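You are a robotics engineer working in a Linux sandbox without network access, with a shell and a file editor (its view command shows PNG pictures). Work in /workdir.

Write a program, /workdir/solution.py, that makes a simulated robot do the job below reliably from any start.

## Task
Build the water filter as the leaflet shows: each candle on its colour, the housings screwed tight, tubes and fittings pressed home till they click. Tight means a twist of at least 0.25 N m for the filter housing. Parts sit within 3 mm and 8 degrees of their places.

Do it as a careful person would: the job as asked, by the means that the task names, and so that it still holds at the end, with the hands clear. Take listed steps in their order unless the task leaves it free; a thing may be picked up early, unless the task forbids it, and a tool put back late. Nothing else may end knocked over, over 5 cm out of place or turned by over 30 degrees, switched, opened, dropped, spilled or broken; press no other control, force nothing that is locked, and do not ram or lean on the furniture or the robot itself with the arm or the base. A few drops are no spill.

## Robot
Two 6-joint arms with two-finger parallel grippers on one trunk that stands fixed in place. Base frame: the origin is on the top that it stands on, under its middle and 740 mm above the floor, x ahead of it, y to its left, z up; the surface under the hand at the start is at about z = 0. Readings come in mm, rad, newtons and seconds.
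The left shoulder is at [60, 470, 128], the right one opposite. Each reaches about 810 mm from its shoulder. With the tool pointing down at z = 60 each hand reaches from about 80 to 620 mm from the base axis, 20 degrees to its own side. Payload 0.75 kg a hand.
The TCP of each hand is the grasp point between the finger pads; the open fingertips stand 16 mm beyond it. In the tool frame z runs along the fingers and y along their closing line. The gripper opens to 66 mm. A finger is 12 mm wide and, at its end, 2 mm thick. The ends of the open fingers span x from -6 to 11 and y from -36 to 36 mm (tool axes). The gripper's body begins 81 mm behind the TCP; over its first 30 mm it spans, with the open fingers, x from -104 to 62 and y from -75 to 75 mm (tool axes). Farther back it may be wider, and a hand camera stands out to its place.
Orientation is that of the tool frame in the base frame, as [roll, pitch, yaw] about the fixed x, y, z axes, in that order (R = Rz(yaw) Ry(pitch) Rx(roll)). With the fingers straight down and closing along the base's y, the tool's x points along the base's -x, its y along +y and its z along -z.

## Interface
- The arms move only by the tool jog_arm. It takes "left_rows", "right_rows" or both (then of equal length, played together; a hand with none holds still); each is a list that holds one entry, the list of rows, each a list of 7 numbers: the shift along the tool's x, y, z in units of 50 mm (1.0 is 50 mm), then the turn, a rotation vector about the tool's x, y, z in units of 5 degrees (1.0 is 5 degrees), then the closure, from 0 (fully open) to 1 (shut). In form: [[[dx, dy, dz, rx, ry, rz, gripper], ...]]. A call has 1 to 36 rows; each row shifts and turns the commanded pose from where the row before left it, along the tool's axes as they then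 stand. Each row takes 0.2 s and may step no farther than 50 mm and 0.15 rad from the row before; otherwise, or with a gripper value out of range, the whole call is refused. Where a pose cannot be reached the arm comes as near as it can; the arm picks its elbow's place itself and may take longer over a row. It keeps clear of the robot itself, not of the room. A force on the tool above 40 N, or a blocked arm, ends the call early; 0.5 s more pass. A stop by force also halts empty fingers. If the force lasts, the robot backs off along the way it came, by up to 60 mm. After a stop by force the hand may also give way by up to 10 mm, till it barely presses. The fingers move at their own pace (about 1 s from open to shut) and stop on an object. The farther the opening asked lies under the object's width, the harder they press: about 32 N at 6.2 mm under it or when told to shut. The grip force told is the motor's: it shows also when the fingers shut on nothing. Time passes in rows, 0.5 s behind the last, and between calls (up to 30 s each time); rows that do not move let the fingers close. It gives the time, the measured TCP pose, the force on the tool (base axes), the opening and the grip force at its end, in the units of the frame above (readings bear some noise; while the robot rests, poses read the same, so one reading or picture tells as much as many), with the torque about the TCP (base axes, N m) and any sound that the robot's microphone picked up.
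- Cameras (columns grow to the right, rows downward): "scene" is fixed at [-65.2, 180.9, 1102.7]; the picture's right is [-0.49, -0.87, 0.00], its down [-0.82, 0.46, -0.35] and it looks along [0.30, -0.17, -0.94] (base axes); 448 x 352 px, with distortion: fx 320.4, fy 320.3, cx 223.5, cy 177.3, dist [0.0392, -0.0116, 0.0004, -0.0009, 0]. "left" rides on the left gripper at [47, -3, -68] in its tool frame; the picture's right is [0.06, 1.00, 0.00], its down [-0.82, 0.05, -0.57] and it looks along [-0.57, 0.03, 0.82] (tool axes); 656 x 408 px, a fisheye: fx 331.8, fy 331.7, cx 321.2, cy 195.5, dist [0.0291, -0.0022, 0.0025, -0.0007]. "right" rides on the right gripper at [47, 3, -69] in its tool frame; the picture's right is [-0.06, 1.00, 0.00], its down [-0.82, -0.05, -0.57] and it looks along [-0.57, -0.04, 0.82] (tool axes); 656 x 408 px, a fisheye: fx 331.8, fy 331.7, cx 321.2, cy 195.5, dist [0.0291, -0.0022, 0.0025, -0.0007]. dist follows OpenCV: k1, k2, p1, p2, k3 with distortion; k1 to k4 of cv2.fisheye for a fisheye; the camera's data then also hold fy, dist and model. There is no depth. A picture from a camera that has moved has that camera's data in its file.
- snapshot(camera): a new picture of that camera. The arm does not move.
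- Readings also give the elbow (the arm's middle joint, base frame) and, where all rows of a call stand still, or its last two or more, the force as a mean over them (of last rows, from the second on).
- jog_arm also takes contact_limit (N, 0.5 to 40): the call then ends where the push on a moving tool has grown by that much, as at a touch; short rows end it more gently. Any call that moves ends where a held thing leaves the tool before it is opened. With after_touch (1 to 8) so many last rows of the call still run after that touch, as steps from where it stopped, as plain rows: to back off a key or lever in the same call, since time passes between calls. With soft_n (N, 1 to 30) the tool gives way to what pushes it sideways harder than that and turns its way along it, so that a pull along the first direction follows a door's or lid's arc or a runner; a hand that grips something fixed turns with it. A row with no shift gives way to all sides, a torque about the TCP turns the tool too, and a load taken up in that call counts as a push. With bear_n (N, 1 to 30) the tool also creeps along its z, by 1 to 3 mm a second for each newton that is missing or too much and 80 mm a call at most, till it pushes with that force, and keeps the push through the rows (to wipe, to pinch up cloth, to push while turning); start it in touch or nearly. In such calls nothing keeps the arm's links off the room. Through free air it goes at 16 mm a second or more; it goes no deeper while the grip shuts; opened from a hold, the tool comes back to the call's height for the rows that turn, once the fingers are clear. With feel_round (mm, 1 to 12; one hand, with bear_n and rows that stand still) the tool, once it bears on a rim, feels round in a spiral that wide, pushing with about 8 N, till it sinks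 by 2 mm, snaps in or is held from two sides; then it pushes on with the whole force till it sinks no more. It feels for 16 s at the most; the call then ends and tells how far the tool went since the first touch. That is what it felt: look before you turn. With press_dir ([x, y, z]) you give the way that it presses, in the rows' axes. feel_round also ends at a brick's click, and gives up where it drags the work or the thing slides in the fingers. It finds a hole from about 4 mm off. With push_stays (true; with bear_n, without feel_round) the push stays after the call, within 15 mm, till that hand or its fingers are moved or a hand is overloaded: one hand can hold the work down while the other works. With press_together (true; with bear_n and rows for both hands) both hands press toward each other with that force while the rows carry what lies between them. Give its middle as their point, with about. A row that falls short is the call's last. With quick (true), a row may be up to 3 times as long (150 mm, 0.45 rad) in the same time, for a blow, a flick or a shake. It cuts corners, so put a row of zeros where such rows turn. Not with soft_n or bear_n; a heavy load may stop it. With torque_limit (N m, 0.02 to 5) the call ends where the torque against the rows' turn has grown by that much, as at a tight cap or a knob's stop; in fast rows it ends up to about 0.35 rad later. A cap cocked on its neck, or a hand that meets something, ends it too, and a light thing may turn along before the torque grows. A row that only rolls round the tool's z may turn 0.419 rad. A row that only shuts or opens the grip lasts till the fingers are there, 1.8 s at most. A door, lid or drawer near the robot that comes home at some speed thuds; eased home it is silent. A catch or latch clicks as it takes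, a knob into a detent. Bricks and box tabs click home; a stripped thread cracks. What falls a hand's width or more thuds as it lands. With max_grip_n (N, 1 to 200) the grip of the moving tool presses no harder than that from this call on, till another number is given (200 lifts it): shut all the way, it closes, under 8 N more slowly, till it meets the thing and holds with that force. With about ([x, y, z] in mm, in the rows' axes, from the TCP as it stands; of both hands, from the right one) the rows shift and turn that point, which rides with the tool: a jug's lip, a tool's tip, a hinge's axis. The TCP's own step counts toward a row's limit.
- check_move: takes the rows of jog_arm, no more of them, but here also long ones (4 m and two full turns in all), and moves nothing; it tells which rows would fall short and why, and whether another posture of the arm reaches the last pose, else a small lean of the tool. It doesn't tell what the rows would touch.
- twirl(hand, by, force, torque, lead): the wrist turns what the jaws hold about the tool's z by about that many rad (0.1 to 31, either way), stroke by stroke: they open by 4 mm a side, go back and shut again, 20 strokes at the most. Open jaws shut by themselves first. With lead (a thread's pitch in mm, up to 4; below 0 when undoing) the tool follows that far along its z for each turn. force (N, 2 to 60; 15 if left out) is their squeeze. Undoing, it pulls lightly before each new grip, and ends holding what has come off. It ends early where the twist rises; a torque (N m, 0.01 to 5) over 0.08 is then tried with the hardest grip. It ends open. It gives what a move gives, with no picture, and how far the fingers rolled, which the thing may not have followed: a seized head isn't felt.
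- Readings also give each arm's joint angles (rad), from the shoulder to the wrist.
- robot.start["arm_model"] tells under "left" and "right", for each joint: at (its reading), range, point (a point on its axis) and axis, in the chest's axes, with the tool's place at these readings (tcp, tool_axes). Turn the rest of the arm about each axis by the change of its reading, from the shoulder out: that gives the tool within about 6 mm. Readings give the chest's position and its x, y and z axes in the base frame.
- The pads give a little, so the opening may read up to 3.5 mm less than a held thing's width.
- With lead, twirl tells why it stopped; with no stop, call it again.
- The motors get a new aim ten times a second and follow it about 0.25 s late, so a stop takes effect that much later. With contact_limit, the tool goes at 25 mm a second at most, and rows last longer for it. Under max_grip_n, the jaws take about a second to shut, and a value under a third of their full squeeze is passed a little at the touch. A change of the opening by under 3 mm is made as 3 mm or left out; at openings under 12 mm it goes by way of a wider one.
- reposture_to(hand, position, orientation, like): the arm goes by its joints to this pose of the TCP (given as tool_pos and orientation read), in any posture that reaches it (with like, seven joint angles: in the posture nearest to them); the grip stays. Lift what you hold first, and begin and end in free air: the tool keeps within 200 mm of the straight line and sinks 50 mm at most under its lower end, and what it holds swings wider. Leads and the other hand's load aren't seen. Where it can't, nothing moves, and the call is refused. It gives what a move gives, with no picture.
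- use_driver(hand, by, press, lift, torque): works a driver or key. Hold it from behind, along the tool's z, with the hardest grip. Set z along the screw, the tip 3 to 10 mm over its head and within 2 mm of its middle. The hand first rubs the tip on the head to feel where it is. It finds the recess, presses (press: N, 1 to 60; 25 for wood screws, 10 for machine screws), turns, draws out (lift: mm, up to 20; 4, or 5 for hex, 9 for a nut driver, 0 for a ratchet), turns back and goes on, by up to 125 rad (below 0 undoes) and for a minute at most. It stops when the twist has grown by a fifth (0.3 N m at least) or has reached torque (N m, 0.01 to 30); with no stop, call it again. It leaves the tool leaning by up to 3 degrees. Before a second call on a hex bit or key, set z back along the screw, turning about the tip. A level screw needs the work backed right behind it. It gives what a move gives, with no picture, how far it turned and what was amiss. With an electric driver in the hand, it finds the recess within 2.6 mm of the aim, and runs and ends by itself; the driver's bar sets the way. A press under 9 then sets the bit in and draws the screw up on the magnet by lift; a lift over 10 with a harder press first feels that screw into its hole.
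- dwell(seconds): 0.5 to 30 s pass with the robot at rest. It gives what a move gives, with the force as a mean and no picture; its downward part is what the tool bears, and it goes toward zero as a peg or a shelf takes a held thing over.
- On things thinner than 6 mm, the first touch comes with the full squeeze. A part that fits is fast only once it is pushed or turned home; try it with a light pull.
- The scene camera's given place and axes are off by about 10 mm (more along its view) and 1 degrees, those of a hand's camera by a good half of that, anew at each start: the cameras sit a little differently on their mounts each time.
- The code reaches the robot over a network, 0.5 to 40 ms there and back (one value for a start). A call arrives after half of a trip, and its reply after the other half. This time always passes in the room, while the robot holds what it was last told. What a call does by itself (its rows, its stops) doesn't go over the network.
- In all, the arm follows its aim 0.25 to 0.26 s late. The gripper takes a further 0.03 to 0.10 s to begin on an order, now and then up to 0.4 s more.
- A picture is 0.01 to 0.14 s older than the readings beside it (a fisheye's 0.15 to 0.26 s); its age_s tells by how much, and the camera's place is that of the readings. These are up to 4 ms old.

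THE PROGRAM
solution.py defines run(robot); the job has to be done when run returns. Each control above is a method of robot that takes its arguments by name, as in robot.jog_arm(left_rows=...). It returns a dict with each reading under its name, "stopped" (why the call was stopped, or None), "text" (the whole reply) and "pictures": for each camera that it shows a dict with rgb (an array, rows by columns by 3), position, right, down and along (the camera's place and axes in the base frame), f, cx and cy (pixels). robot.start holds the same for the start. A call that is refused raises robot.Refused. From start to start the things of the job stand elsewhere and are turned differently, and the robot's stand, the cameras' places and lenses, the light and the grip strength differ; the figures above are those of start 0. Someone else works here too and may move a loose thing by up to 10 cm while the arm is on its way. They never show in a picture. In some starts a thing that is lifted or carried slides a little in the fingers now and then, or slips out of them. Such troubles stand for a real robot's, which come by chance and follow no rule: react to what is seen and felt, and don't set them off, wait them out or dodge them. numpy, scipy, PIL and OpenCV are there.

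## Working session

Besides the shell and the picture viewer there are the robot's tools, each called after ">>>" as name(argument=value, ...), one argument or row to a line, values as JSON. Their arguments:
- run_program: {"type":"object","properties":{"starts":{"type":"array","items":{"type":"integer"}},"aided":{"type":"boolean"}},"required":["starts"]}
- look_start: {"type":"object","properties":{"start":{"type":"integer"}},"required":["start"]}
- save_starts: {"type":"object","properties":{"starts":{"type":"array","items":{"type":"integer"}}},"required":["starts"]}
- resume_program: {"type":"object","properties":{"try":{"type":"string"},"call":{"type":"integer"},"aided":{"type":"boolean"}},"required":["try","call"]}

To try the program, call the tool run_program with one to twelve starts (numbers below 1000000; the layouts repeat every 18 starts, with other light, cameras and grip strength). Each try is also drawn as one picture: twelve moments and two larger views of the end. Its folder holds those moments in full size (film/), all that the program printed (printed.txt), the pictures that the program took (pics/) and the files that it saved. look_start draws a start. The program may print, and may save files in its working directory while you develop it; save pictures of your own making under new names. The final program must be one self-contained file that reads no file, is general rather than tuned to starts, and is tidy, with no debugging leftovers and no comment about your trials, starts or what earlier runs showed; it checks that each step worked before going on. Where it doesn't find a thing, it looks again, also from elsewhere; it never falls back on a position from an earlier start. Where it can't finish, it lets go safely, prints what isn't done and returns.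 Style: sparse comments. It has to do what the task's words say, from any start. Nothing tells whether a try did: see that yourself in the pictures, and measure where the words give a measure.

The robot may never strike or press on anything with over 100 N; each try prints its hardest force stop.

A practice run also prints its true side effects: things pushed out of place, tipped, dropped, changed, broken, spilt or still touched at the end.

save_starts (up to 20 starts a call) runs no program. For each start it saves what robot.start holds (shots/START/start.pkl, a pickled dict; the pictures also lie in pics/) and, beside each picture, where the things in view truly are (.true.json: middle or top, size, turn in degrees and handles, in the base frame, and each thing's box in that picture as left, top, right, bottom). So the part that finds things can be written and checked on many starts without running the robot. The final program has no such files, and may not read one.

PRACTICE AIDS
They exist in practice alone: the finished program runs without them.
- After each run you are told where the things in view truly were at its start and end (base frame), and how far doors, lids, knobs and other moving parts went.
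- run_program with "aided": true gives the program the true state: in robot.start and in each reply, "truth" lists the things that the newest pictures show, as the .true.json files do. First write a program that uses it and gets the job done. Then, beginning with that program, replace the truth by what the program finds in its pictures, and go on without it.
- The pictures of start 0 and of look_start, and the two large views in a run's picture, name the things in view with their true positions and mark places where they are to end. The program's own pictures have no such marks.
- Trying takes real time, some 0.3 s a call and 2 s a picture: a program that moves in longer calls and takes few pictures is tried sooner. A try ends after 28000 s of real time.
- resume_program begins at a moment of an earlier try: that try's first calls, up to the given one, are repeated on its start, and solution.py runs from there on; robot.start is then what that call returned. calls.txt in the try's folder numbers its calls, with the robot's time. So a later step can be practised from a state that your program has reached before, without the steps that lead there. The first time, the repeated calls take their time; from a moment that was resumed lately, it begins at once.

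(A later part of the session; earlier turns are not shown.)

```bash
cd /workdir && sed -n 1,330p src/f_job.py
```

```text
# ---------------------------------------------------------------- taking parts

# How a part is held. low: height of the lowest fingertip on it; bite: from the fingertips to the middle of the contact;
# draw: the lift that frees it from its stand; leans: the best one first; spots: where the part's axis may lie in the tool.
Hold = namedtuple('Hold', 'low bite width opening draw yaws leans banks spots squeeze ease', defaults=((0,), ((3.75, 0),), 200, 14))
ROUND = range(-180, 180, 15)
HOLDS = {
    'ring': Hold(-.4, 3, 3.6, 17, 10, (0, 15, -15, 30, -30, 180, 165, -165, 150, -150), (0, 8, -8), spots=((3.75, 26.1), (3.75, -26.1)), squeeze=14, ease=3),
    'candle': Hold(50, 12, 36.5, 56, 10, ROUND, (0, 10, 20, 30, 40)),
    'bung': Hold(10.5, 4, 22.5, 38, 18, ROUND, (0, 15, -15, 25, -25, 35, -35)),
    'housing': Hold(66, 12, 53, 66, 10, ROUND, (0, 8, 16, 24), spots=((1, 0),)),
    'tube': Hold(39, 8, 9, 28, 26, (90, -90), (0, 10, 20, 30, 40), (0, 10, -10, 20, -20)),
    'gauge': Hold(27.5, 7, 39, 56, 26, ROUND, (0, 10, 20, 30, 40)),
    'elbow': Hold(25, 8, 15, 32, 26, (90, -90), (0, 10, 20, 30, 40)),
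    'knob': Hold(4, 7, 26, 42, 10, range(-180, 180, 36), (-25, -35, -15, 0, 15, 25, 35), ease=20),
    'spout': Hold(42, 8, 8, 30, 26, (-15, -5, -25), (42, 49), ease=7),
}

# How a part goes in. level: its foot when seated; entry: how far above that it meets its socket; top: where fingertips can
# press it; turns: those at which it fits; sure: how far it has to sink to be in; aside: from where its socket shows well.
Socket = namedtuple('Socket', 'level entry top clicks turns sure aside', defaults=(None, False, ROUND, 4.5, (0, 0)))
SOCKETS = {
    'ring': Socket(30.8, 14),
    'candle': Socket(DISC, 12, (0, 11, 75)),
    'bung': Socket(109.8, 9, (0, 0, 18), sure=2),
    'housing': Socket(34, 94, aside=(-45, 0)),
    'tube': Socket(29, 19, (0, 0, 53.5), True, (0, 180)),
    'gauge': Socket(29, 19, (0, 0, 43), True, (0,)),
    'elbow': Socket(29, 19, (0, 0, 41), True, (0,), aside=(20, 6)),
    'knob': Socket(35.5, 11, (0, 0, 19), True),
    'spout': Socket(29, 19, None, True, (0,), aside=(7, -24)),
}
PITCH, TURNS, TIGHT = 3., 3., .6

# The leaflet: each part with its place on the head.
STEPS = [(name, shift(x, y, SOCKETS[name.split()[-1]].level) @ turn('z', 180 * (name == 'spout'))) for name, x, y in [
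    *((colour + ' candle' if sort == 'candle' else sort, 0, y) for sort in ('ring', 'candle', 'bung', 'housing') for colour, y in BOSSES.items()),
    ('tube', NEAR_ROW, -45), ('tube', NEAR_ROW, 45), ('gauge', NEAR_ROW, 120), ('elbow', 0, 147.9), ('spout', 0, -147.9), ('knob', NEAR_ROW, -120)]]


def grasp_pose(hold, yaw, lean, bank, spot):
    height = hold.low + hold.bite * np.cos(np.radians(lean)) + 5 * np.sin(np.radians(abs(lean)))
    return hand_at([0, 0, height], yaw, lean, bank) @ shift(-spot[0], -spot[1], hold.bite - 15)


class Job:
    def __init__(self, robot):
        self.robot = robot
        self.right, self.left = Arm(robot, 'right'), Arm(robot, 'left')
        self.room = Room([self.right, self.left])
        self.loads = {self.right: None, self.left: None}
        self.busy = None

    def park(self, arm):
        part = self.loads[arm]
        if part:
            travel(self.room, arm, shift(z=SOCKETS[part.sort].entry + 18) @ self.room.head @ part.place @ inv(part.hold), part)
        else:
            travel(self.room, arm, hand_at([280, np.sign(arm.points[0, 1]) * 400, 260]))

    def use(self, arm):
        if self.busy not in (None, arm):
            self.park(self.busy)
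        self.busy = arm

    def prepare(self):
        room, right, left = self.room, self.right, self.left
        left.move(hand_at([280, 400, 280]))
        room.head = calibrate(right)
        right.closure, pictures = 0., []
        for spot, yaw, lean in (((330, -60, 225), 20, 12), ((350, -280, 230), 0, 15), ((400, -420, 230), 0, 10),
                                ((270, -400, 230), -85, 12), ((170, -350, 220), -90, 22)):
            right.move(hand_at(spot, yaw, lean), wait=1)
            pictures.append(right.look())
        right.move(hand_at([280, -400, 260]))
        room.wall = find_border(pictures[3:], -90, 450, 1000)[0]
        leaflet, length = find_border(pictures[:3], 0, room.head[0, 3] + 70, LEAFLET + 15)
        room.leaflet = None if leaflet is None else (leaflet, max(LEAFLET - length / 2, length / 2))
        calibrate(left, room.head)
        left.closure = 0.
        for spot, yaw, lean in (((340, 200, 225), -60, 5), ((170, 180, 225), -60, 5)):
            left.move(hand_at(spot, yaw, lean), wait=1)
            pictures.append(left.look())
        left.move(hand_at([280, 400, 260]))
        for picture in pictures:
            room.update(picture)

    def plan(self, arm, part, place):
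        """The effort and the best way to hold a part, and its place on the head turned to suit that."""
        hold, socket, posts, ways, bound = HOLDS[part.sort], SOCKETS[part.sort], self.room.posts(part), [], 400
        wide, narrow = hand_points(hold.opening), hand_points(min(hold.width + 10, OPEN))
        seat = self.room.head @ place @ shift(z=socket.entry + 3 if part.sort == 'ring' else 0)
        for bank, lean, spot in product(hold.banks, hold.leans, hold.spots):
            slant = ((lean - hold.leans[0]) / hold.ease) ** 2 + (bank / 10) ** 2
            places = {}
            for yaw in hold.yaws:
                G = grasp_pose(hold, yaw, lean, bank, spot)
                A = part.T @ G
                stops = [A, A @ shift(z=-50), part.slide @ A, shift(z=hold.draw + 15) @ part.slide @ A]
                effort = slant + cost(self.room, arm, stops, wide, posts, bound - slant)
                choices = ROUND if socket.turns is ROUND else [(yaw + angle) % 360 for angle in socket.turns]
                for there in set(choices) - set(places):
                    B = seat @ turn('z', there - yaw) @ G
                    places[there] = cost(self.room, arm, [B, B @ shift(z=-40), shift(z=socket.entry + 18) @ B], narrow, posts, bound - slant)
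                there = min(choices, key=places.get)
                ways.append((effort + places[there], G, place @ turn('z', there - yaw)))
                ways[-1] += ((arm.side, yaw, there, lean, bank, spot, round(float(effort - slant), 1), round(float(places[there]), 1)),)  #dev
                bound = min(bound, ways[-1][0] + 10)
        for way in sorted(ways, key=lambda way: way[0])[:15]:
            if way[0] < bound and arm.may_go(part.T @ way[1]) and arm.may_go(part.slide @ part.T @ way[1]):
                self.chosen, way = way[3], way[:3]  #dev
                return way
        return np.inf, None, None

    def find(self, arm, part):
        """Looks where the part was last seen, then around there, then over the whole table."""
        spots = [np.array([x, y]) for y in (-180, -380, 20, -540, 160) for x in (430, 230)]
        if part.T is not None:
            last = part.T[:2, 3]
            spots = [last + step for step in ((0, 0), (-80, 0), (80, 0), (0, 80), (0, -80))] + sorted(spots, key=lambda s: np.linalg.norm(s - last))
        arm.closure = 0.
        for k, spot in enumerate(spots):
            T = vantage(self.room, arm, spot)
            if T is not None:
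                travel(self.room, arm, T)
                picture = arm.look()
                if part in self.room.update(picture) or part.T is not None and part.moved and self.room.confirm(picture, part):
                    return
                log(' not seen', self.robot.n, spot)
            if k == 4:
                part.T = None
        raise Trouble('no %s is found' % part.name)

    def see_spout(self, arm, spout):
        """Only from straight above does the hook show which way it points."""
        arm.closure = 0.
        T = vantage(self.room, arm, apply(spout.T, [0, 20, 0]), 330, -15)
        if T is None:
            return False
        travel(self.room, arm, T)
        return self.room.confirm(arm.look(), spout)

    def track(self, arm, part, mm, degrees):
        """Sees again where a part stands that the hand is about to take."""
        sigma = spread((mm, mm, .5), (.3, .3, .01 if HOLDS[part.sort].yaws is ROUND or part.sort in ('ring', 'spout') else degrees))
        found = refine(arm.look().behind(self.room.screens(part)), part.kind.model, part.T, sigma, (2 * mm + 6, 10, 6, 3, 2), around(mm), .5)
        log(' track', self.robot.n, dg(inv(part.T) @ found.T), found.hits, found.tried)
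        if found.hits < max(.33 * found.tried, 12):
            raise Trouble('the %s is not where it was' % part.name)
        part.T = found.T

    def grasp(self, arm, part, place):
        """Takes hold of a part so that it can go to a place."""
        hold = HOLDS[part.sort]
        _, G, part.place = self.plan(arm, part, place)
        if G is None:
            raise Trouble('the %s cannot be reached' % part.name)
        log(' plan', self.chosen)
        arm.closure = 1 - hold.opening / OPEN
        travel(self.room, arm, part.T @ G @ shift(z=-50))
        self.track(arm, part, 7, 8)
        arm.reach(part.T @ G @ shift(z=-28), part.T @ G @ shift(z=-8), stride=12)
        self.track(arm, part, 2, 2)
        arm.settle(part.T @ G, within=1.3, height=.7, tries=5)
        log(' at', dg(inv(part.T @ G) @ arm.tool))
        if np.linalg.norm((inv(part.T @ G) @ arm.tool)[:3, 3]) > 5:
            raise Trouble('the hand does not get to the %s' % part.name)
        part.hold = inv(arm.tool) @ part.T
        part.hold = shift(y=-apply(part.hold @ G, [0, 0, 15 - hold.bite])[1]) @ part.hold
        self.loads[arm], part.fitted, part.moved = part, False, True
        arm.grip(0, max_grip_n=hold.squeeze)
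        log(' width', arm.width, arm.reply[arm.side + '_finger_force'])
        self.check_hold(arm)
        if part.slide[:3, 3].any():
            slide, part.slide = part.slide, np.eye(4)
            arm.reach(slide @ arm.tool, stride=7)

    def take(self, arm, part, place):
        self.grasp(arm, part, place)
        part.source = arm.tool @ part.hold
        arm.reach(shift(z=HOLDS[part.sort].draw + 15) @ arm.tool, stride=8)
        self.check_hold(arm)

    def holds(self, arm):
        width = HOLDS[self.loads[arm].sort].width
        return abs(arm.width - width) < min(4, .5 * width)

    def check_hold(self, arm):
        part = self.loads[arm]
        if not self.holds(arm):
            raise Trouble('the %s is not in the fingers' % part.name)
        part.T = arm.tool @ part.hold

    def see_hold(self, arm, picture):
        """Learns how the part lies in the fingers now."""
        self.check_hold(arm)
        part, pads = self.loads[arm], shift(4, 0, 7)
        model = placed(part.kind.whole or part.kind.model, inv(pads) @ part.hold)
        sigma = {'ring': spread(1, 3), 'spout': spread((3, .4, 3), (1, 4, 1))}.get(part.sort, spread((1, .3, 1), (.3, 2, .5)))
        slips = [turn('y', sign * angle) for angle in (10, 22, 35, 48) for sign in (1, -1)]
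        slips += [shift(x, 0, z) for x, z in ((0, 4), (4, 0), (-4, 0), (0, -4), (0, 9), (4, 5))]
        found = refine(picture, model, arm.tool @ pads, sigma, (16, 10, 6, 3, 2), slips, .75)
        log(' hand', self.robot.n, dg(inv(arm.tool @ pads) @ found.T), found.hits, found.tried)
        if found.hits > .35 * found.tried:
            part.hold = inv(arm.tool) @ found.T @ inv(pads) @ part.hold
        part.T = arm.tool @ part.hold

    def see_head(self, picture, part):
        """The head as it stands in this picture, which is truer close by than the arm's own reckoning."""
        room = self.room
        picture = picture.behind(room.screens(part) + ([] if part.sort == 'ring' else list(part.posts() + [0, 0, 1, 0, 0])))
        found = refine(picture, room.assembly, room.head, spread((3, 3, 1), (.15, .15, .5)), (14, 8, 5, 3, 2), around(5) + around(12, 8), .5)
        log(' head', dg(inv(room.head) @ found.T), found.hits, found.tried)
        if found.tried < 30:
            return room.head
        room.head_lost = found.hits < max(.35 * found.tried, 15)
        if room.head_lost:
            raise Trouble('the head is not where it was')
        if apart(found.T @ part.place, room.head @ part.place) > 2.5 and found.hits > 50:
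            room.move_head(found.T)
        return found.T

    def find_head_again(self, arm):
        room = self.room
        travel(room, arm, vantage(room, arm, apply(room.head, [-30, 100 * (arm is self.left), 0]), 370), self.loads[arm])
        picture = arm.look()
        nudges = [step @ turn('z', yaw) for k in range(7) for step in around(17 * k, max(6 * k, 1)) for yaw in (0, 8, -8)]
        found = refine(picture, room.assembly, room.head, spread((15, 15, 1), (.2, .2, 6)), (16, 8, 4, 2), nudges, .5)
        log(' head again', self.robot.n, dg(inv(room.head) @ found.T), found.hits, found.tried)
        if found.hits > max(.3 * found.tried, 80):
            room.move_head(found.T)
        room.head_lost = False

    def hover(self, arm, place, height, aside=(0, 0)):
        """Holds the part over its place; returns that place as seen from there."""
        part = self.loads[arm]
        self.check_hold(arm)
        arm.reach(self.room.head @ shift(*aside, height) @ place @ inv(part.hold), stride=10)
        picture = arm.look()
        self.see_hold(arm, picture)
        return self.see_head(picture, part) @ place

    def height(self, arm, seat):
        return (inv(seat) @ arm.tool @ self.loads[arm].hold)[2, 3]

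    def is_in(self, arm, part, seat, height):
        """Whether the held part has clicked, or else looks to be in its socket below some height."""
        if 'snap' in arm.heard:
            return True
        self.see_hold(arm, arm.look())
        off = inv(seat) @ part.T
        log(' seen', dg(off), nt(self, part, seat))
        return off[2, 3] < height and np.hypot(*off[:2, 3]) < 6.5 and tilt_of(off) < 12

    def sink(self, arm, part, seat):
        """Lowers the held part onto its socket, and feels for the opening if it lands on the rim."""
        socket = SOCKETS[part.sort]
        entry, inside = socket.entry, socket.entry - socket.sure
        for level in (entry - 3.5, max(entry - 8, 3)):
            arm.move(seat @ shift(z=level) @ inv(part.hold), stride=3)
            log(' in', dg(inv(seat) @ arm.tool @ part.hold), arm.force)
            if not inside < self.height(arm, seat) < level + 1.5:
                break
        for force in (9, 12) if part.sort == 'bung' else ():
            if self.height(arm, seat) > inside:
                arm.bear(-force * UP, part.hold[:3, 3])
                log(' borne', dg(inv(seat) @ arm.tool @ part.hold), arm.force)
        if self.height(arm, seat) > inside and part.sort != 'bung':
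            arm.push(5, bear_n=5, feel_round=4, press_dir=[float(v) for v in -arm.tool[2, :3]])
            log(' felt', dg(inv(seat) @ arm.tool @ part.hold), arm.force)

    def enter(self, arm, part):
        """Brings the held part into its socket."""
        socket = SOCKETS[part.sort]
        travel(self.room, arm, shift(z=socket.entry + 18) @ self.room.head @ part.place @ inv(part.hold), part)
        for nudge in [np.eye(4)] * 2 + around(1.5, 3):
            seat = self.hover(arm, part.place, socket.entry + 8, socket.aside)
            if any(socket.aside):
                arm.reach(seat @ shift(z=socket.entry + 8) @ inv(part.hold), stride=8)
            arm.settle(seat @ nudge @ shift(z=socket.entry + 2.5) @ inv(part.hold), part.hold[:3, 3], .7, 1.2)
            log(' over', self.robot.n, dg(inv(seat) @ arm.tool @ part.hold), nt(self, part, seat))
            arm.heard = ''
            self.sink(arm, part, seat @ nudge)
            if self.is_in(arm, part, seat, socket.entry - socket.sure + .5):
                return seat
            arm.move(shift(z=socket.entry + 8 - self.height(arm, seat)) @ arm.tool, stride=5)
        raise Trouble('the %s does not go in' % part.name)

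    def press(self, arm, part, seat):
        """Presses the held part straight down, ever harder, till it clicks or is home."""
        clicks = SOCKETS[part.sort].clicks
        while self.height(arm, seat) > 4:
            before = self.height(arm, seat)
            arm.move(seat @ shift(z=max(before - 7, 1.5)) @ inv(part.hold), stride=3.5)
            log(' down', dg(inv(seat) @ arm.tool @ part.hold), arm.force)
            if self.height(arm, seat) > before - 2.5:
                break
        for force in (12, 16, 20, 24, 28, 31, 34, 36):
            arm.bear(-force * UP, part.hold[:3, 3])
            height = self.height(arm, seat)
            log(' press', force, dg(inv(seat) @ arm.tool @ part.hold), arm.force, arm.heard, nt(self, part, seat))
            if height < (-9 if part.sort == 'spout' else -3.5) or ('snap' in arm.heard and force >= 20 if clicks else force >= 16 and height < .8):
                break
        arm.bear(-2 * UP, part.hold[:3, 3])
        if clicks and not self.is_in(arm, part, seat, 8):
            raise Trouble('the %s has missed its socket' % part.name)

    def hook(self, arm, part):
        """Hooks the ring's far side over its boss and draws it snug, so that it falls home when let go."""
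        grip = unit(apply(inv(part.hold), [3.75, 0, 13]) * [1, 1, 0])
        dip = pose(p=26 * grip) @ pose(rot(np.radians(8) * np.cross(grip, UP))) @ pose(p=-26 * grip)
        travel(self.room, arm, shift(z=44) @ self.room.head @ part.place @ dip @ inv(part.hold), part)
        seat = self.hover(arm, part.place @ dip, 32) @ inv(dip)
        level = DISC + 2.2 - part.place[2, 3] - apply(inv(part.hold), [(-1.2, 0, 15), (8.7, 0, 15)])[:, 2].min()
        for slack, height, within in ((3, 7, 1.), (3, 0, 1.5), (-1, 0, .6)):
            arm.settle(seat @ pose(p=(level + height) * UP - slack * grip) @ dip @ inv(part.hold), part.hold[:3, 3], within, 1., 5)
            log(' hook', self.robot.n, dg(inv(seat) @ arm.tool @ part.hold), grip, arm.force)
        self.check_hold(arm)

    def cover(self, arm, part):
        """Lowers a housing over its candle onto the thread."""
        travel(self.room, arm, shift(z=112) @ self.room.head @ part.place @ inv(part.hold), part)
        seat = self.hover(arm, part.place, 106, SOCKETS['housing'].aside)
        arm.reach(seat @ shift(z=104) @ inv(part.hold), stride=15)
        arm.settle(seat @ shift(z=97) @ inv(part.hold), part.hold[:3, 3], 1.5, 3)
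        arm.reach(*(seat @ shift(z=height) @ inv(part.hold) for height in (75, 45)), stride=8)
        seat = self.hover(arm, part.place, 20)
        arm.settle(seat @ shift(z=13.7) @ inv(part.hold), part.hold[:3, 3], .6, 2)
```

```bash
cd /workdir && sed -n 330,623p src/f_job.py; cat exp.py; cat dev.py; cat build.py; cat ed.py
```

```text
        arm.settle(seat @ shift(z=13.7) @ inv(part.hold), part.hold[:3, 3], .6, 2)
        log(' over', self.robot.n, dg(inv(seat) @ arm.tool @ part.hold), arm.force)
        arm.move(seat @ shift(z=5.7) @ inv(part.hold), stride=3, wait=1)
        log(' in', dg(inv(seat) @ arm.tool @ part.hold), arm.force)
        if (inv(seat) @ arm.tool @ part.hold)[2, 3] > 12.7:
            raise Trouble('the housing does not get down to its thread')
        return seat

    def screw(self, arm, seat):
        """Turns a housing down stroke by stroke: briskly at first, slowly near the end of its thread."""
        heading = np.degrees(np.arctan2(*(seat[:3, 3] - arm.points[1])[1::-1]))
        turned, stroke, brisk = 0., 2.4, 2 * np.pi * TURNS - .9
        while turned < 2 * np.pi * (TURNS + 1):
            start = hand_at(apply(seat, [0, 0, 82.7 + PITCH * max(TURNS - turned / 2 / np.pi, 0)]), heading + np.degrees(stroke / 2))
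            arm.reach(start)
            arm.settle(start, (0, 0, 0), 1, 3, 3)
            if abs(arm.grip(0, max_grip_n=200) - HOLDS['housing'].width) > 4:
                raise Trouble('the housing is not in the fingers')
            first, stopped = arm.q[5], None
            quick = np.clip(brisk - turned, 0, stroke)
            for angle, step in ((quick, .3), (stroke - quick, .035)):
                n = int(np.ceil(angle / step))
                if n and not stopped:
                    row = [0., 0., float(PITCH * angle / n / 2 / np.pi / 50), 0., 0., float(np.degrees(angle / n) / 5), 1.]
                    stopped = arm.jog([row] * n, torque_limit=.2)['stopped']
            turned += arm.q[5] - first
            log(' turn', self.robot.n, round(np.degrees(turned)), dg(inv(start) @ arm.tool), arm.force, arm.torque, nt(self, 'housing', seat))
            if stopped:
                for _ in range(12):
                    arm.jog([[0., 0., 0., 0., 0., .15, 1.]] + arm.still(3))
                    log('   tight', dg(inv(start) @ arm.tool), arm.torque, nt(self, 'housing', seat))
                    if arm.torque[2] > TIGHT:
                        arm.grip(OPEN)
                        return
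            arm.grip(OPEN)
        self.reseat(arm, seat, heading)
        raise Trouble('the housing does not come tight')

    def reseat(self, arm, seat, heading):
        """A housing that spins freely has missed its thread: lifts it a little and sets it down again."""
        T = hand_at(apply(seat, [0, 0, 80]), heading)
        arm.reach(T)
        arm.settle(T, (0, 0, 0), 1, 2, 4)
        arm.grip(0)
        arm.move(shift(z=15) @ T, stride=3)
        arm.settle(shift(z=15) @ T, (0, 0, 80), .7, 6, 4)
        arm.move(shift(z=6) @ T, stride=2, wait=1)
        log(' reseated', dg(inv(T) @ arm.tool), arm.force, nt(self, 'housing', seat))
        arm.grip(OPEN)

    def let_go(self, arm):
        part = self.loads[arm]
        part.T, part.hold, self.loads[arm] = arm.tool @ part.hold, None, None
        arm.grip(min(max(arm.width, HOLDS[part.sort].width) + 12, OPEN))

    def inspect(self, arm, part):
        """Draws back and tells whether a part is home: by its click, or else by how it looks."""
        room, socket = self.room, SOCKETS[part.sort]
        arm.back_off(80 if part.sort == 'spout' else 40)
        part.T = room.head @ part.place
        if socket.clicks and 'snap' in arm.heard:
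            log(' AFTER snap', self.robot.n, nt(self, part, part.T))
            return True
        arm.grip(OPEN)
        picture = arm.look()
        head = self.see_head(picture, part)
        screens = room.screens(part) + (list(posts_at(head, HEAD_POSTS)) if part.sort == 'ring' else [])
        found = refine(picture.behind(screens), part.kind.model, head @ part.place, spread(3, 4), nudges=[shift(z=6), shift(z=12), *around(4)], enough=.5)
        off = inv(head @ part.place) @ found.T
        log(' AFTER', part.sort, self.robot.n, dg(off), found.hits, found.tried, nt(self, part, found.T), arm.heard)
        if part.sort == 'housing':
            room.move_head(head)
        part.T = room.head @ part.place @ off
        there = found.hits > .35 * found.tried and np.hypot(*off[:2, 3]) < 4
        part.fitted = there or part.sort == 'housing'
        return there and off[2, 3] < 2.5 and tilt_of(off) < 6 and not socket.clicks

    def poise(self, arm, part, poses):
        """Brings the shut fingers over the best of some poses; returns that pose as seen from there."""
        posts, hand = self.room.posts(part), hand_points(0)
        T = min(poses, key=lambda T: (tilt_of(T @ DOWN) / 5) ** 2 + cost(self.room, arm, [T, shift(z=25) @ T], hand, posts))
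        arm.closure = .5
        travel(self.room, arm, shift(z=25) @ T)
        T = inv(self.room.head) @ T
        T = self.see_head(arm.look(), part) @ T
        arm.grip(0, max_grip_n=200)
        return T

    def tamp(self, arm, part):
        """Presses a part that stands too high home with the fingertips."""
        socket, seat = SOCKETS[part.sort], self.room.head @ part.place
        top = apply(seat, socket.top)
        T = self.poise(arm, part, [hand_at(top, yaw_of(seat) + yaw, lean) @ shift(-3.75, 0, -15)
                                   for yaw in HOLDS[part.sort].yaws for lean in (0, 10, 20)])
        arm.settle(pose(p=apply(part.T, socket.top) - top + 4 * UP) @ T, within=.7)
        arm.move(T, stride=3)
        foot = apply(inv(T), seat[:3, 3])
        for force in (10, 17, 24, 30, 34, 36) if socket.clicks else (10, 17, 22):
            if 'snap' not in arm.heard and arm.tool[2, 3] > T[2, 3] - 4:
                arm.bear(force * unit(seat[:3, 3] - top), foot)
                log(' tamp', force, dg(inv(T) @ arm.tool), arm.force, arm.heard, nt(self, part, seat))
        arm.bear(-2 * UP, foot)

    def nudge(self, arm, part):
        """Strokes the high side of a ring that hangs askew outward and down over its boss."""
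        out, middle = -unit(part.T[:3, 2] * [1, 1, 0]), (self.room.head @ part.place)[:3, 3] * [1, 1, 0]
        heading = np.degrees(np.arctan2(out[1], out[0]))
        T = self.poise(arm, part, [hand_at(middle + 22.5 * out + 55 * UP, heading + back + yaw) @ shift(edge, 0, -15)
                                   for back, edge in ((0, -8.7), (180, 1.2)) for yaw in (0, 25, -25)])
        arm.settle(T, within=.7, height=1.5)
        for outward, down in ((1, 10), (2.7, 12), (3.3, 17)):
            arm.move(pose(p=outward * out - down * UP) @ T, stride=3)
            log(' nudge', dg(inv(T) @ arm.tool), arm.force, nt(self, part, T))

    def attempt(self, arm, part, place):
        """One go at fitting a part, from wherever it is now; tells whether it is home."""
        part.fitted &= part.sort != 'spout'
        if part.fitted and part.sort != 'housing':
            arm.heard = ''
            (self.nudge if part.sort == 'ring' else self.tamp)(arm, part)
            home = self.inspect(arm, part)
            part.fitted &= home or not SOCKETS[part.sort].clicks
            return home
        if part.hold is None and not part.fitted:
            if part.sort == 'spout':
                self.present_spout(part, place)
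            else:
                self.find(arm, part)
            self.take(arm, part, place)
        seat = self.room.head @ place
        if part.sort == 'ring':
            self.hook(arm, part)
        elif part.sort != 'housing':
            self.press(arm, part, self.enter(arm, part))
        elif not part.fitted:
            seat = self.cover(arm, part)
        if not part.fitted:
            self.let_go(arm)
            part.fitted = True
        if part.sort == 'housing':
            self.screw(arm, seat)
        return self.inspect(arm, part)

    def recover(self, arm):
        """Gets the hand out of the work after a mishap."""
        part = self.loads[arm]
        if part:
            arm.jog(arm.still(3))
            if not self.holds(arm):
                part.T, part.hold, self.loads[arm] = arm.tool @ part.hold, None, None
        if not self.loads[arm] and arm.tool[2, 3] < 150:
            arm.grip(min(arm.width + 10, OPEN))
            arm.back_off(30)
        if arm.tool[2, 3] < 215:
            arm.move(raised(arm, arm.tool, min(arm.tool[2, 3] + 110, 225)), stride=15)

    def put_back(self, arm):
        part = self.loads[arm]
        if not part:
            return
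        home = part.source @ inv(part.hold)
        travel(self.room, arm, shift(z=HOLDS[part.sort].draw + 15) @ home, part)
        arm.settle(shift(z=HOLDS[part.sort].draw) @ home, part.hold[:3, 3])
        arm.move(home, stride=4, contact_limit=12)
        self.let_go(arm)
        self.recover(arm)

    def persist(self, step, failure, tries=5):
        """Repeats a step till it tells that it has worked."""
        for _ in range(tries):
            try:
                if self.room.head_lost:
                    self.find_head_again(self.busy)
                if step():
                    return
            except Trouble as trouble:
                log(' TROUBLE', self.robot.n, trouble)
                self.recover(self.busy)
        raise Trouble(failure)

    def choose_arm(self, part, place):
        arms = [self.left, self.right] if part.sort in ('tube', 'gauge', 'elbow') else [self.right]
        arms = [arm for arm in arms if self.loads[arm] is (None if part.hold is None else part)]
        if len(arms) > 1 and part.T is not None:
            arms.sort(key=lambda arm: arm is not self.busy if part.fitted else self.plan(arm, part, place)[0])
        self.use(arms[0])
        return arms[0]

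    def install(self, name, place):
        part = next(part for part in self.room.parts if part.name == name and not part.done)
        log('=====', part.name, self.robot.n, self.robot.t)
        self.persist(lambda: self.attempt(self.choose_arm(part, place), part, place), 'the %s could not be fitted' % name, 6)
        part.done = True

    def clear_way(self, name, place):
        if name == 'bung' and place[1, 3] > 0:
            self.persist(self.free_bungs, 'the bungs cannot be reached')
        if name == 'elbow':
            self.persist(self.fetch_spout, 'the spout cannot be taken')

    def free_bungs(self):
        """Slides the strip of bungs out of the corner beside the plinth; it is slid back with the last of them."""
        arm, parts, place = self.right, self.room.parts, shift(z=SOCKETS['bung'].level)
        bungs = [part for part in parts if part.name == 'bung']
        log('===== slide', self.robot.n)
        self.use(arm)
        for bung in bungs:
            if bung.T is None:
                self.find(arm, bung)
        bungs.sort(key=lambda bung: bung.T[0, 3])
        parts[:] = bungs + [part for part in parts if part not in bungs]
        self.find(arm, bungs[1])
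        stands, way, efforts = [bung.T for bung in bungs], unit((bungs[2].T - bungs[0].T)[:3, 3] * [1, 1, 0]), {}
        for distance in range(0, 121, 20):
            for bung, T in zip(bungs, stands):
                bung.T = pose(p=distance * way) @ T
            efforts[distance] = self.plan(arm, bungs[0], place)[0] + distance / 8 + 8 * (distance > 0)
            if efforts[distance] < 20 + distance / 8:
                break
        for bung, T in zip(bungs, stands):
            bung.T = T
        slide = pose(p=min(efforts, key=efforts.get) * way)
        log(' efforts', efforts)
        if slide[:3, 3].any():
            bungs[2].slide = slide
            self.grasp(arm, bungs[2], place)
            self.let_go(arm)
            bungs[2].slide = inv(slide)
            for bung in bungs[:2]:
                bung.T = slide @ bung.T
        return True

    def fetch_spout(self):
        """The spout stands in the way of the elbow, so it is taken up before its turn."""
        spout, place = self.room.parts[-1], dict(STEPS)['spout']
        log('===== fetch spout', self.robot.n)
        if spout.hold is None:
            self.present_spout(spout, place)
            self.take(self.right, spout, place)
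        self.use(self.left)
        return True

    def present_spout(self, spout, place):
        """The left hand turns the spout in its tray, so that the right hand can take it the way round that it needs."""
        left, right = self.left, self.right
        self.use(right if spout.moved and spout.T[1, 3] < 0 else left)
        if spout.moved:
            self.see_spout(self.busy, spout)
        else:
            self.find(left, next(part for part in self.room.parts if part.name == 'elbow'))
        stand, way, efforts = spout.T, unit((right.points[1] - spout.T[:3, 3]) * [1, 1, 0]), {}

        def turned(T, angle, distance):
            return upright(T[:3, 3] + distance * way, angle) @ pose(T[:3, :3])

        for angle, distance in product((0, 25, 45, 65), (0, 15, 30)) if stand[1, 3] > 0 else [(0, 0)]:
            spout.T = turned(stand, angle, distance)
            efforts[angle, distance] = self.plan(right, spout, place)[0] + angle / 15 + distance / 3 + 3 * (angle + distance > 0)
        spout.T, change = stand, np.array(min(efforts, key=efforts.get))
        log(' turn spout', *change)
        if change.any():
            self.use(left)
            self.grasp(left, spout, inv(self.room.head) @ turned(stand, *change))
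            left.reach(*(shift(z=2) @ turned(spout.T, *share * change) @ inv(spout.hold) for share in np.linspace(0, 1, 15)))
            left.reach(shift(z=-2) @ left.tool)
            self.check_hold(left)
            self.let_go(left)
            left.back_off(80)
            self.see_spout(left, spout)
        self.use(right)

    def finish(self):
        """Puts back whatever is still held and takes both hands clear of the work."""
        for arm in sorted(self.loads, key=lambda arm: arm is not self.busy):
            for step in (self.recover, self.put_back, self.park):
                try:
                    step(arm)
                except (Trouble, self.robot.Refused) as trouble:
                    print('While clearing away:', trouble)


def run(robot):
    job, left_to_do = Job(robot), list(STEPS)
    try:
        job.prepare()
        while left_to_do:
            job.clear_way(*left_to_do[0])
            job.install(*left_to_do[0])
            left_to_do.pop(0)
        print('The water filter is built.')
    except (Trouble, robot.Refused) as trouble:
        print('Stopped: %s. Not fitted: %s.' % (trouble, ', '.join(name for name, _ in left_to_do)))
    if job.room.head is not None:
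        job.finish()
def run(robot):
    J=begin(robot); t0=time.time()
    def guard(f,*a):
        try: f(*a)
        except Exception as e:
            log('FAILED',f.__name__,a[:1],e if isinstance(e,Trouble) else traceback.format_exc())
            try:
                arm=J.busy; J.recover(arm); J.put_back(arm)
            except Exception: log(traceback.format_exc())
            return True
    ps=J.persist; J.persist=lambda s,f,n=3: ps(s,f,min(n,4))
    n=sum(p.done for p in J.room.parts)
    for k,(name,place) in enumerate(STEPS):
        if k<n or J.robot.n>1300: continue
        guard(J.clear_way,name,place)
        if guard(J.install,name,place):
            p=next(p for p in J.room.parts if p.name==name and not p.done); p.done=True
            if name=='housing': p.name='lost housing'
        checkpoint(J)
    guard(J.finish); log('END',J.robot.n,J.robot.t); pickle.dump(CALLS,open('calls.pkl','wb'))


CALLS=[]
import sys, pickle, traceback, time
np.set_printoptions(precision=2, suppress=True, linewidth=200)
_log = open('log.txt', 'w')
def log(*a, **k):
    print(*a, file=_log, **k); _log.flush()
def dg(T):
    x = to_vec(T); return np.r_[x[:3], np.degrees(x[3:])]
class Spy:
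    def __init__(s, robot, n=0):
        s._r = robot; s.n = n; s.start = robot.start; s.Refused = robot.Refused; s.truth = None; s.t = 0
    def __getattr__(s, name):
        f = getattr(s._r, name)
        def call(**kw):
            r = f(**kw); s.n += 1; s.truth = r.get('truth') or s.truth; s.t = r.get('t', s.t)
            if name=='jog_arm': CALLS.append((s.n,sys._getframe(2).f_code.co_name,sys._getframe(3).f_code.co_name,kw,{k:v for k,v in r.items() if k=='t' or k=='stopped' or k.startswith(list(kw)[0][:4])}))
            extra = [l for l in r['text'].split('\n') if not l.startswith(('left', 'right', 'chest', 't:', 'taken', 'stops so far', 'stopped in', 'hardest press'))]
            if extra or r.get('stopped'): log('   #%d t=%.0f' % (s.n, s.t), name, (r.get('stopped') or '').split('; the comm')[0], extra)
            return r
        return call
_look = Arm.look
PICS = []
def _dlook(self, *a, **k):
    p = _look(self, *a, **k)
    n = self.robot.n
    pickle.dump(dict(data=p.data, tool=p.tool, mount=p.mount, width=p.width, q=p.q, side=self.side, truth=self.robot.truth), open('p%04d.pkl' % n, 'wb'))
    p.n = n
    return p
Arm.look = _dlook
STATE = None
def save_state(J):
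    arms = {a.side: {k: getattr(a, k) for k in ('offsets', 'base', 'slack', 'mount', 'closure', 'axes', 'points', 'zero', 'limits', 'home', 'side', 'cast')} for a in (J.right, J.left)}
    room = {k: v for k, v in vars(J.room).items() if k != 'parts'}
    parts = [{k: v for k, v in vars(p).items() if k != 'kind'} for p in J.room.parts]
    pickle.dump((J.robot.n, arms, room, parts), open('s%04d.pkl' % J.robot.n, 'wb')); log('STATE', J.robot.n); pickle.dump(CALLS,open('calls.pkl','wb'))
def checkpoint(J):
    J.right.jog(J.right.still(1)); save_state(J)
def begin(robot):
    if STATE is None:
        J = Job(Spy(robot)); J.prepare(); checkpoint(J); return J
    import base64
    n, arms, room, parts = pickle.loads(base64.b64decode(STATE)); robot = Spy(robot, n)
    init = Arm.__init__
    def restore(a, robot, side):
        a.robot = robot; a.heard = ''; vars(a).update(arms[side]); a.read(robot.start)
    Arm.__init__ = restore; J = Job(robot); Arm.__init__ = init
    vars(J.room).update(room)
    for p, d in zip(J.room.parts, parts): vars(p).update(d); p.kind = KINDS[p.name]
    J.loads[J.right] = next((p for p in J.room.parts if p.hold is not None), None); J.busy = J.left if J.left.tool[1, 3] < 350 else J.right
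    return J
TN={'cream candle':'sediment','black candle':'carbon','green candle':'mineral'}
def nt(J,name,T):
    name=getattr(name,'name',name); name=TN.get(name,name)
    ts=[t for t in J.robot.truth or [] if name in t['name']]
    if ts:
        t=min(ts,key=lambda t:np.linalg.norm(np.array(t['centre'][:2])-T[:2,3])); return 'TRUE %s z%s tilt %s yaw %s'%(t['centre'][:2],t['foot_top_z'],t['tilt'],t['yaw'])
    return ''
import sys,glob,base64
s=''.join(open(f).read() for f in sorted(glob.glob('/workdir/src/*.py')))
clean=''.join(l for l in s.splitlines(True) if not l.strip().startswith('log(') and not l.rstrip().endswith('#dev'))
open('/workdir/sol.py','w').write(s+'\ndef log(*a): pass\ndef nt(*a): pass\ndef dg(*a): pass\n')
if len(sys.argv)==1: s=clean
if len(sys.argv)>1:
    s+=open('/workdir/dev.py').read()
    for f in sys.argv[1:]:
        s+=open(f).read() if f.endswith('.py') else 'STATE = %r\n'%base64.b64encode(open(f,'rb').read())
open('/workdir/solution.py','w').write(s)
A,B,C,D,R,F=['/workdir/src/'+n for n in ('a_vision.py','b_kit.py','c_arm.py','d_calib.py','e_room.py','f_job.py')]
def sub(f,a,b):
    s=open(f).read(); assert s.count(a)==1,(f,s.count(a),a); open(f,'w').write(s.replace(a,b))
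def between(f,a,z,b):
    s=open(f).read(); assert s.count(a)==1,(f,s.count(a),a); i=s.index(a); j=s.index(z,i+len(a)) if z else len(s); open(f,'w').write(s[:i]+b+s[j:])
```

```bash
cd /workdir; cat t9.py; cat exp_drop.py; cat rs.py; cat sh.py
```

```text
from fallen import *
import time,sys
CASES+=[('028_start42','housing',0,[442,451],None),('028_start46','ring',0,[81,84],None),('028_start46','tube',0,[837,840],None),('027_start36','knob',0,[476],None)]
ims=[]
for run,name,at,ns,t in CASES:
    if name.split()[-1] not in sys.argv[1].split(','): continue
    J=J_at(run,ns[0]); R=J.room; part=[p for p in R.parts if p.name==name][-1]
    if run<'028':
        L=open(f'runs/{run}/log.txt').read()
        for nm,n in re.findall(r'===== drop ([a-z ]+) (\d+)',L):
            if int(n)<ns[0]: part=[p for p in R.parts if p.name==nm and not p.done][-1]; part.done=True; part.T=None
        if 'start22' in run: part=min((p for p in R.parts if p.name==name),key=lambda p:np.linalg.norm(p.T[:3,3]-at))
    else: part=next(p for p in R.parts if p.name==name and not p.done)
    for n in ns:
        p=PP((run,n)); t0=time.time(); fs=R.sight_fallen(p,part); s=''
        if fs:
            f=fs[0]; h={'ring':2,'candle':37.5,'bung':8.5,'housing':50,'tube':27,'gauge':21,'elbow':20,'knob':10}[part.sort]; c=apply(f.T,[0,7*(name=='elbow'),h])
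            s='%d/%d tilt %.0f '%(f.hits,f.tried,tilt_of(f.T))+(str((c-apply(frame(run),t['centre'])).round())+' true %d'%t['tilt'] if t else str(c.round()))
            k=1.5 if name in('bung','knob','elbow','gauge') else .8 if name=='housing' else 1; ims.append(cv2.resize(show(p,[(f.T,FALLEN[name].model)],k,(c,81/k)),(162,162)))
        print(p.n,name[:7],'%.1fs'%(time.time()-t0),s)
mont(ims,8,'v/a.png')
def drop_test(J,guard):
    import random
    random.seed(int(J.robot.start['pictures']['scene']['f']))
    R=J.room; steps=dict(STEPS)
    def one(name):
        part=next(p for p in R.parts[::-1] if p.name==name and not p.done); place=steps[name]; part.done=True
        log('===== drop',name,J.robot.n)
        arm=J.choose_arm(part,place)
        if name=='spout': J.present_spout(part,place)
        else: J.find(arm,part)
        J.take(arm,part,place)
        dr=arm.drive; share=random.uniform(.15,.85)
        arm.drive=lambda goals,*a,**k: dr(goals[:max(1,int(share*len(goals)))],*a,**k)
        try: travel(R,arm,shift(z=SOCKETS[part.sort].entry+18)@R.head@part.place@inv(part.hold),part)
        finally: del arm.drive
        J.let_go(arm); arm.grip(OPEN); T=part.T; log(' dropped at',dg(T)); part.T=None; J.recover(arm)
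        spot=T[:2,3]
        for h,lean in ((275,0),(215,0)):
            V=vantage(R,arm,spot,h,lean)
            if V is None: continue
            travel(R,arm,V); arm.look(); log(' look',J.robot.n,nt(J,part,T))
            ts=[t for t in J.robot.truth or [] if TN.get(name,name) in t['name']]
            if ts: spot=np.array(min(ts,key=lambda t:np.linalg.norm(np.array(t['centre'][:2])-T[:2,3])-200*(t['tilt']>20))['centre'][:2],float)
    for name in ['ring','ring','bung','bung','knob','cream candle','black candle','green candle','tube','tube','gauge','spout','elbow','housing','housing','housing','ring','bung']: guard(one,name)
def run(robot):
    J=begin(robot); t0=time.time()
    def guard(f,*a):
        try: f(*a)
        except Exception as e:
            log('FAILED',f.__name__,a[:1],e if isinstance(e,Trouble) else traceback.format_exc())
            try:
                arm=J.busy; J.recover(arm); J.put_back(arm)
            except Exception: log(traceback.format_exc())
            return True
    if robot.start['pictures'].get('scene',{}).get('f') in (409.8,346.9,307.9): return drop_test(J,guard)
    ps=J.persist; J.persist=lambda s,f,n=3: ps(s,f,min(n,4))
    n=sum(p.done for p in J.room.parts)
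    for k,(name,place) in enumerate(STEPS):
        if k<n or J.robot.n>1300: continue
        guard(J.clear_way,name,place)
        if guard(J.install,name,place):
            p=next(p for p in J.room.parts if p.name==name and not p.done); p.done=True
            if name=='housing': p.place=place
        checkpoint(J)
    guard(J.finish); log('END',J.robot.n,J.robot.t)
import sys,glob,re
for d in sorted(glob.glob('runs/%s*'%sys.argv[1]),key=lambda d:int(d.split('start')[1])):
    L=open(d+'/log.txt').read(); out=[]
    for sec in L.split('===== ')[1:]:
        name=re.match(r'[a-z ]+',sec)[0].strip(); n=re.search(r'\d+',sec)[0]
        tr=re.findall(r'TROUBLE (\d+) (.*)',sec); fl='FAILED' in sec
        x={k:sec.count(' '+k+' ') for k in ('over','felt','nudge','AFTER')}
        bits=[]
        if x['over']>1: bits.append('over%d'%x['over'])
        if x['AFTER']>1: bits.append('go%d'%x['AFTER'])
        bits+=['%s:%s'%(a,b.replace('the ','').replace(name,'')[:22]) for a,b in tr]
        if 'left the tool' in sec: bits.append('DROP')
        if fl: bits.append('**FAILED**')
        if 'Traceback' in sec: bits.append('TRACEBACK')
        if bits: out.append('%s@%s[%s]'%(name.split()[-1],n,' '.join(bits)))
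    print(d.split('start')[1],' '.join(out))
from idx import *
import sys
def pic(a):
    s,n=a.split('/'); return PP((sorted(glob.glob('runs/*_start'+s))[-1][5:],int(n)))
if __name__=='__main__': mont([show(pic(a)) for a in sys.argv[2:]],int(sys.argv[1]),'v/a.png')
```

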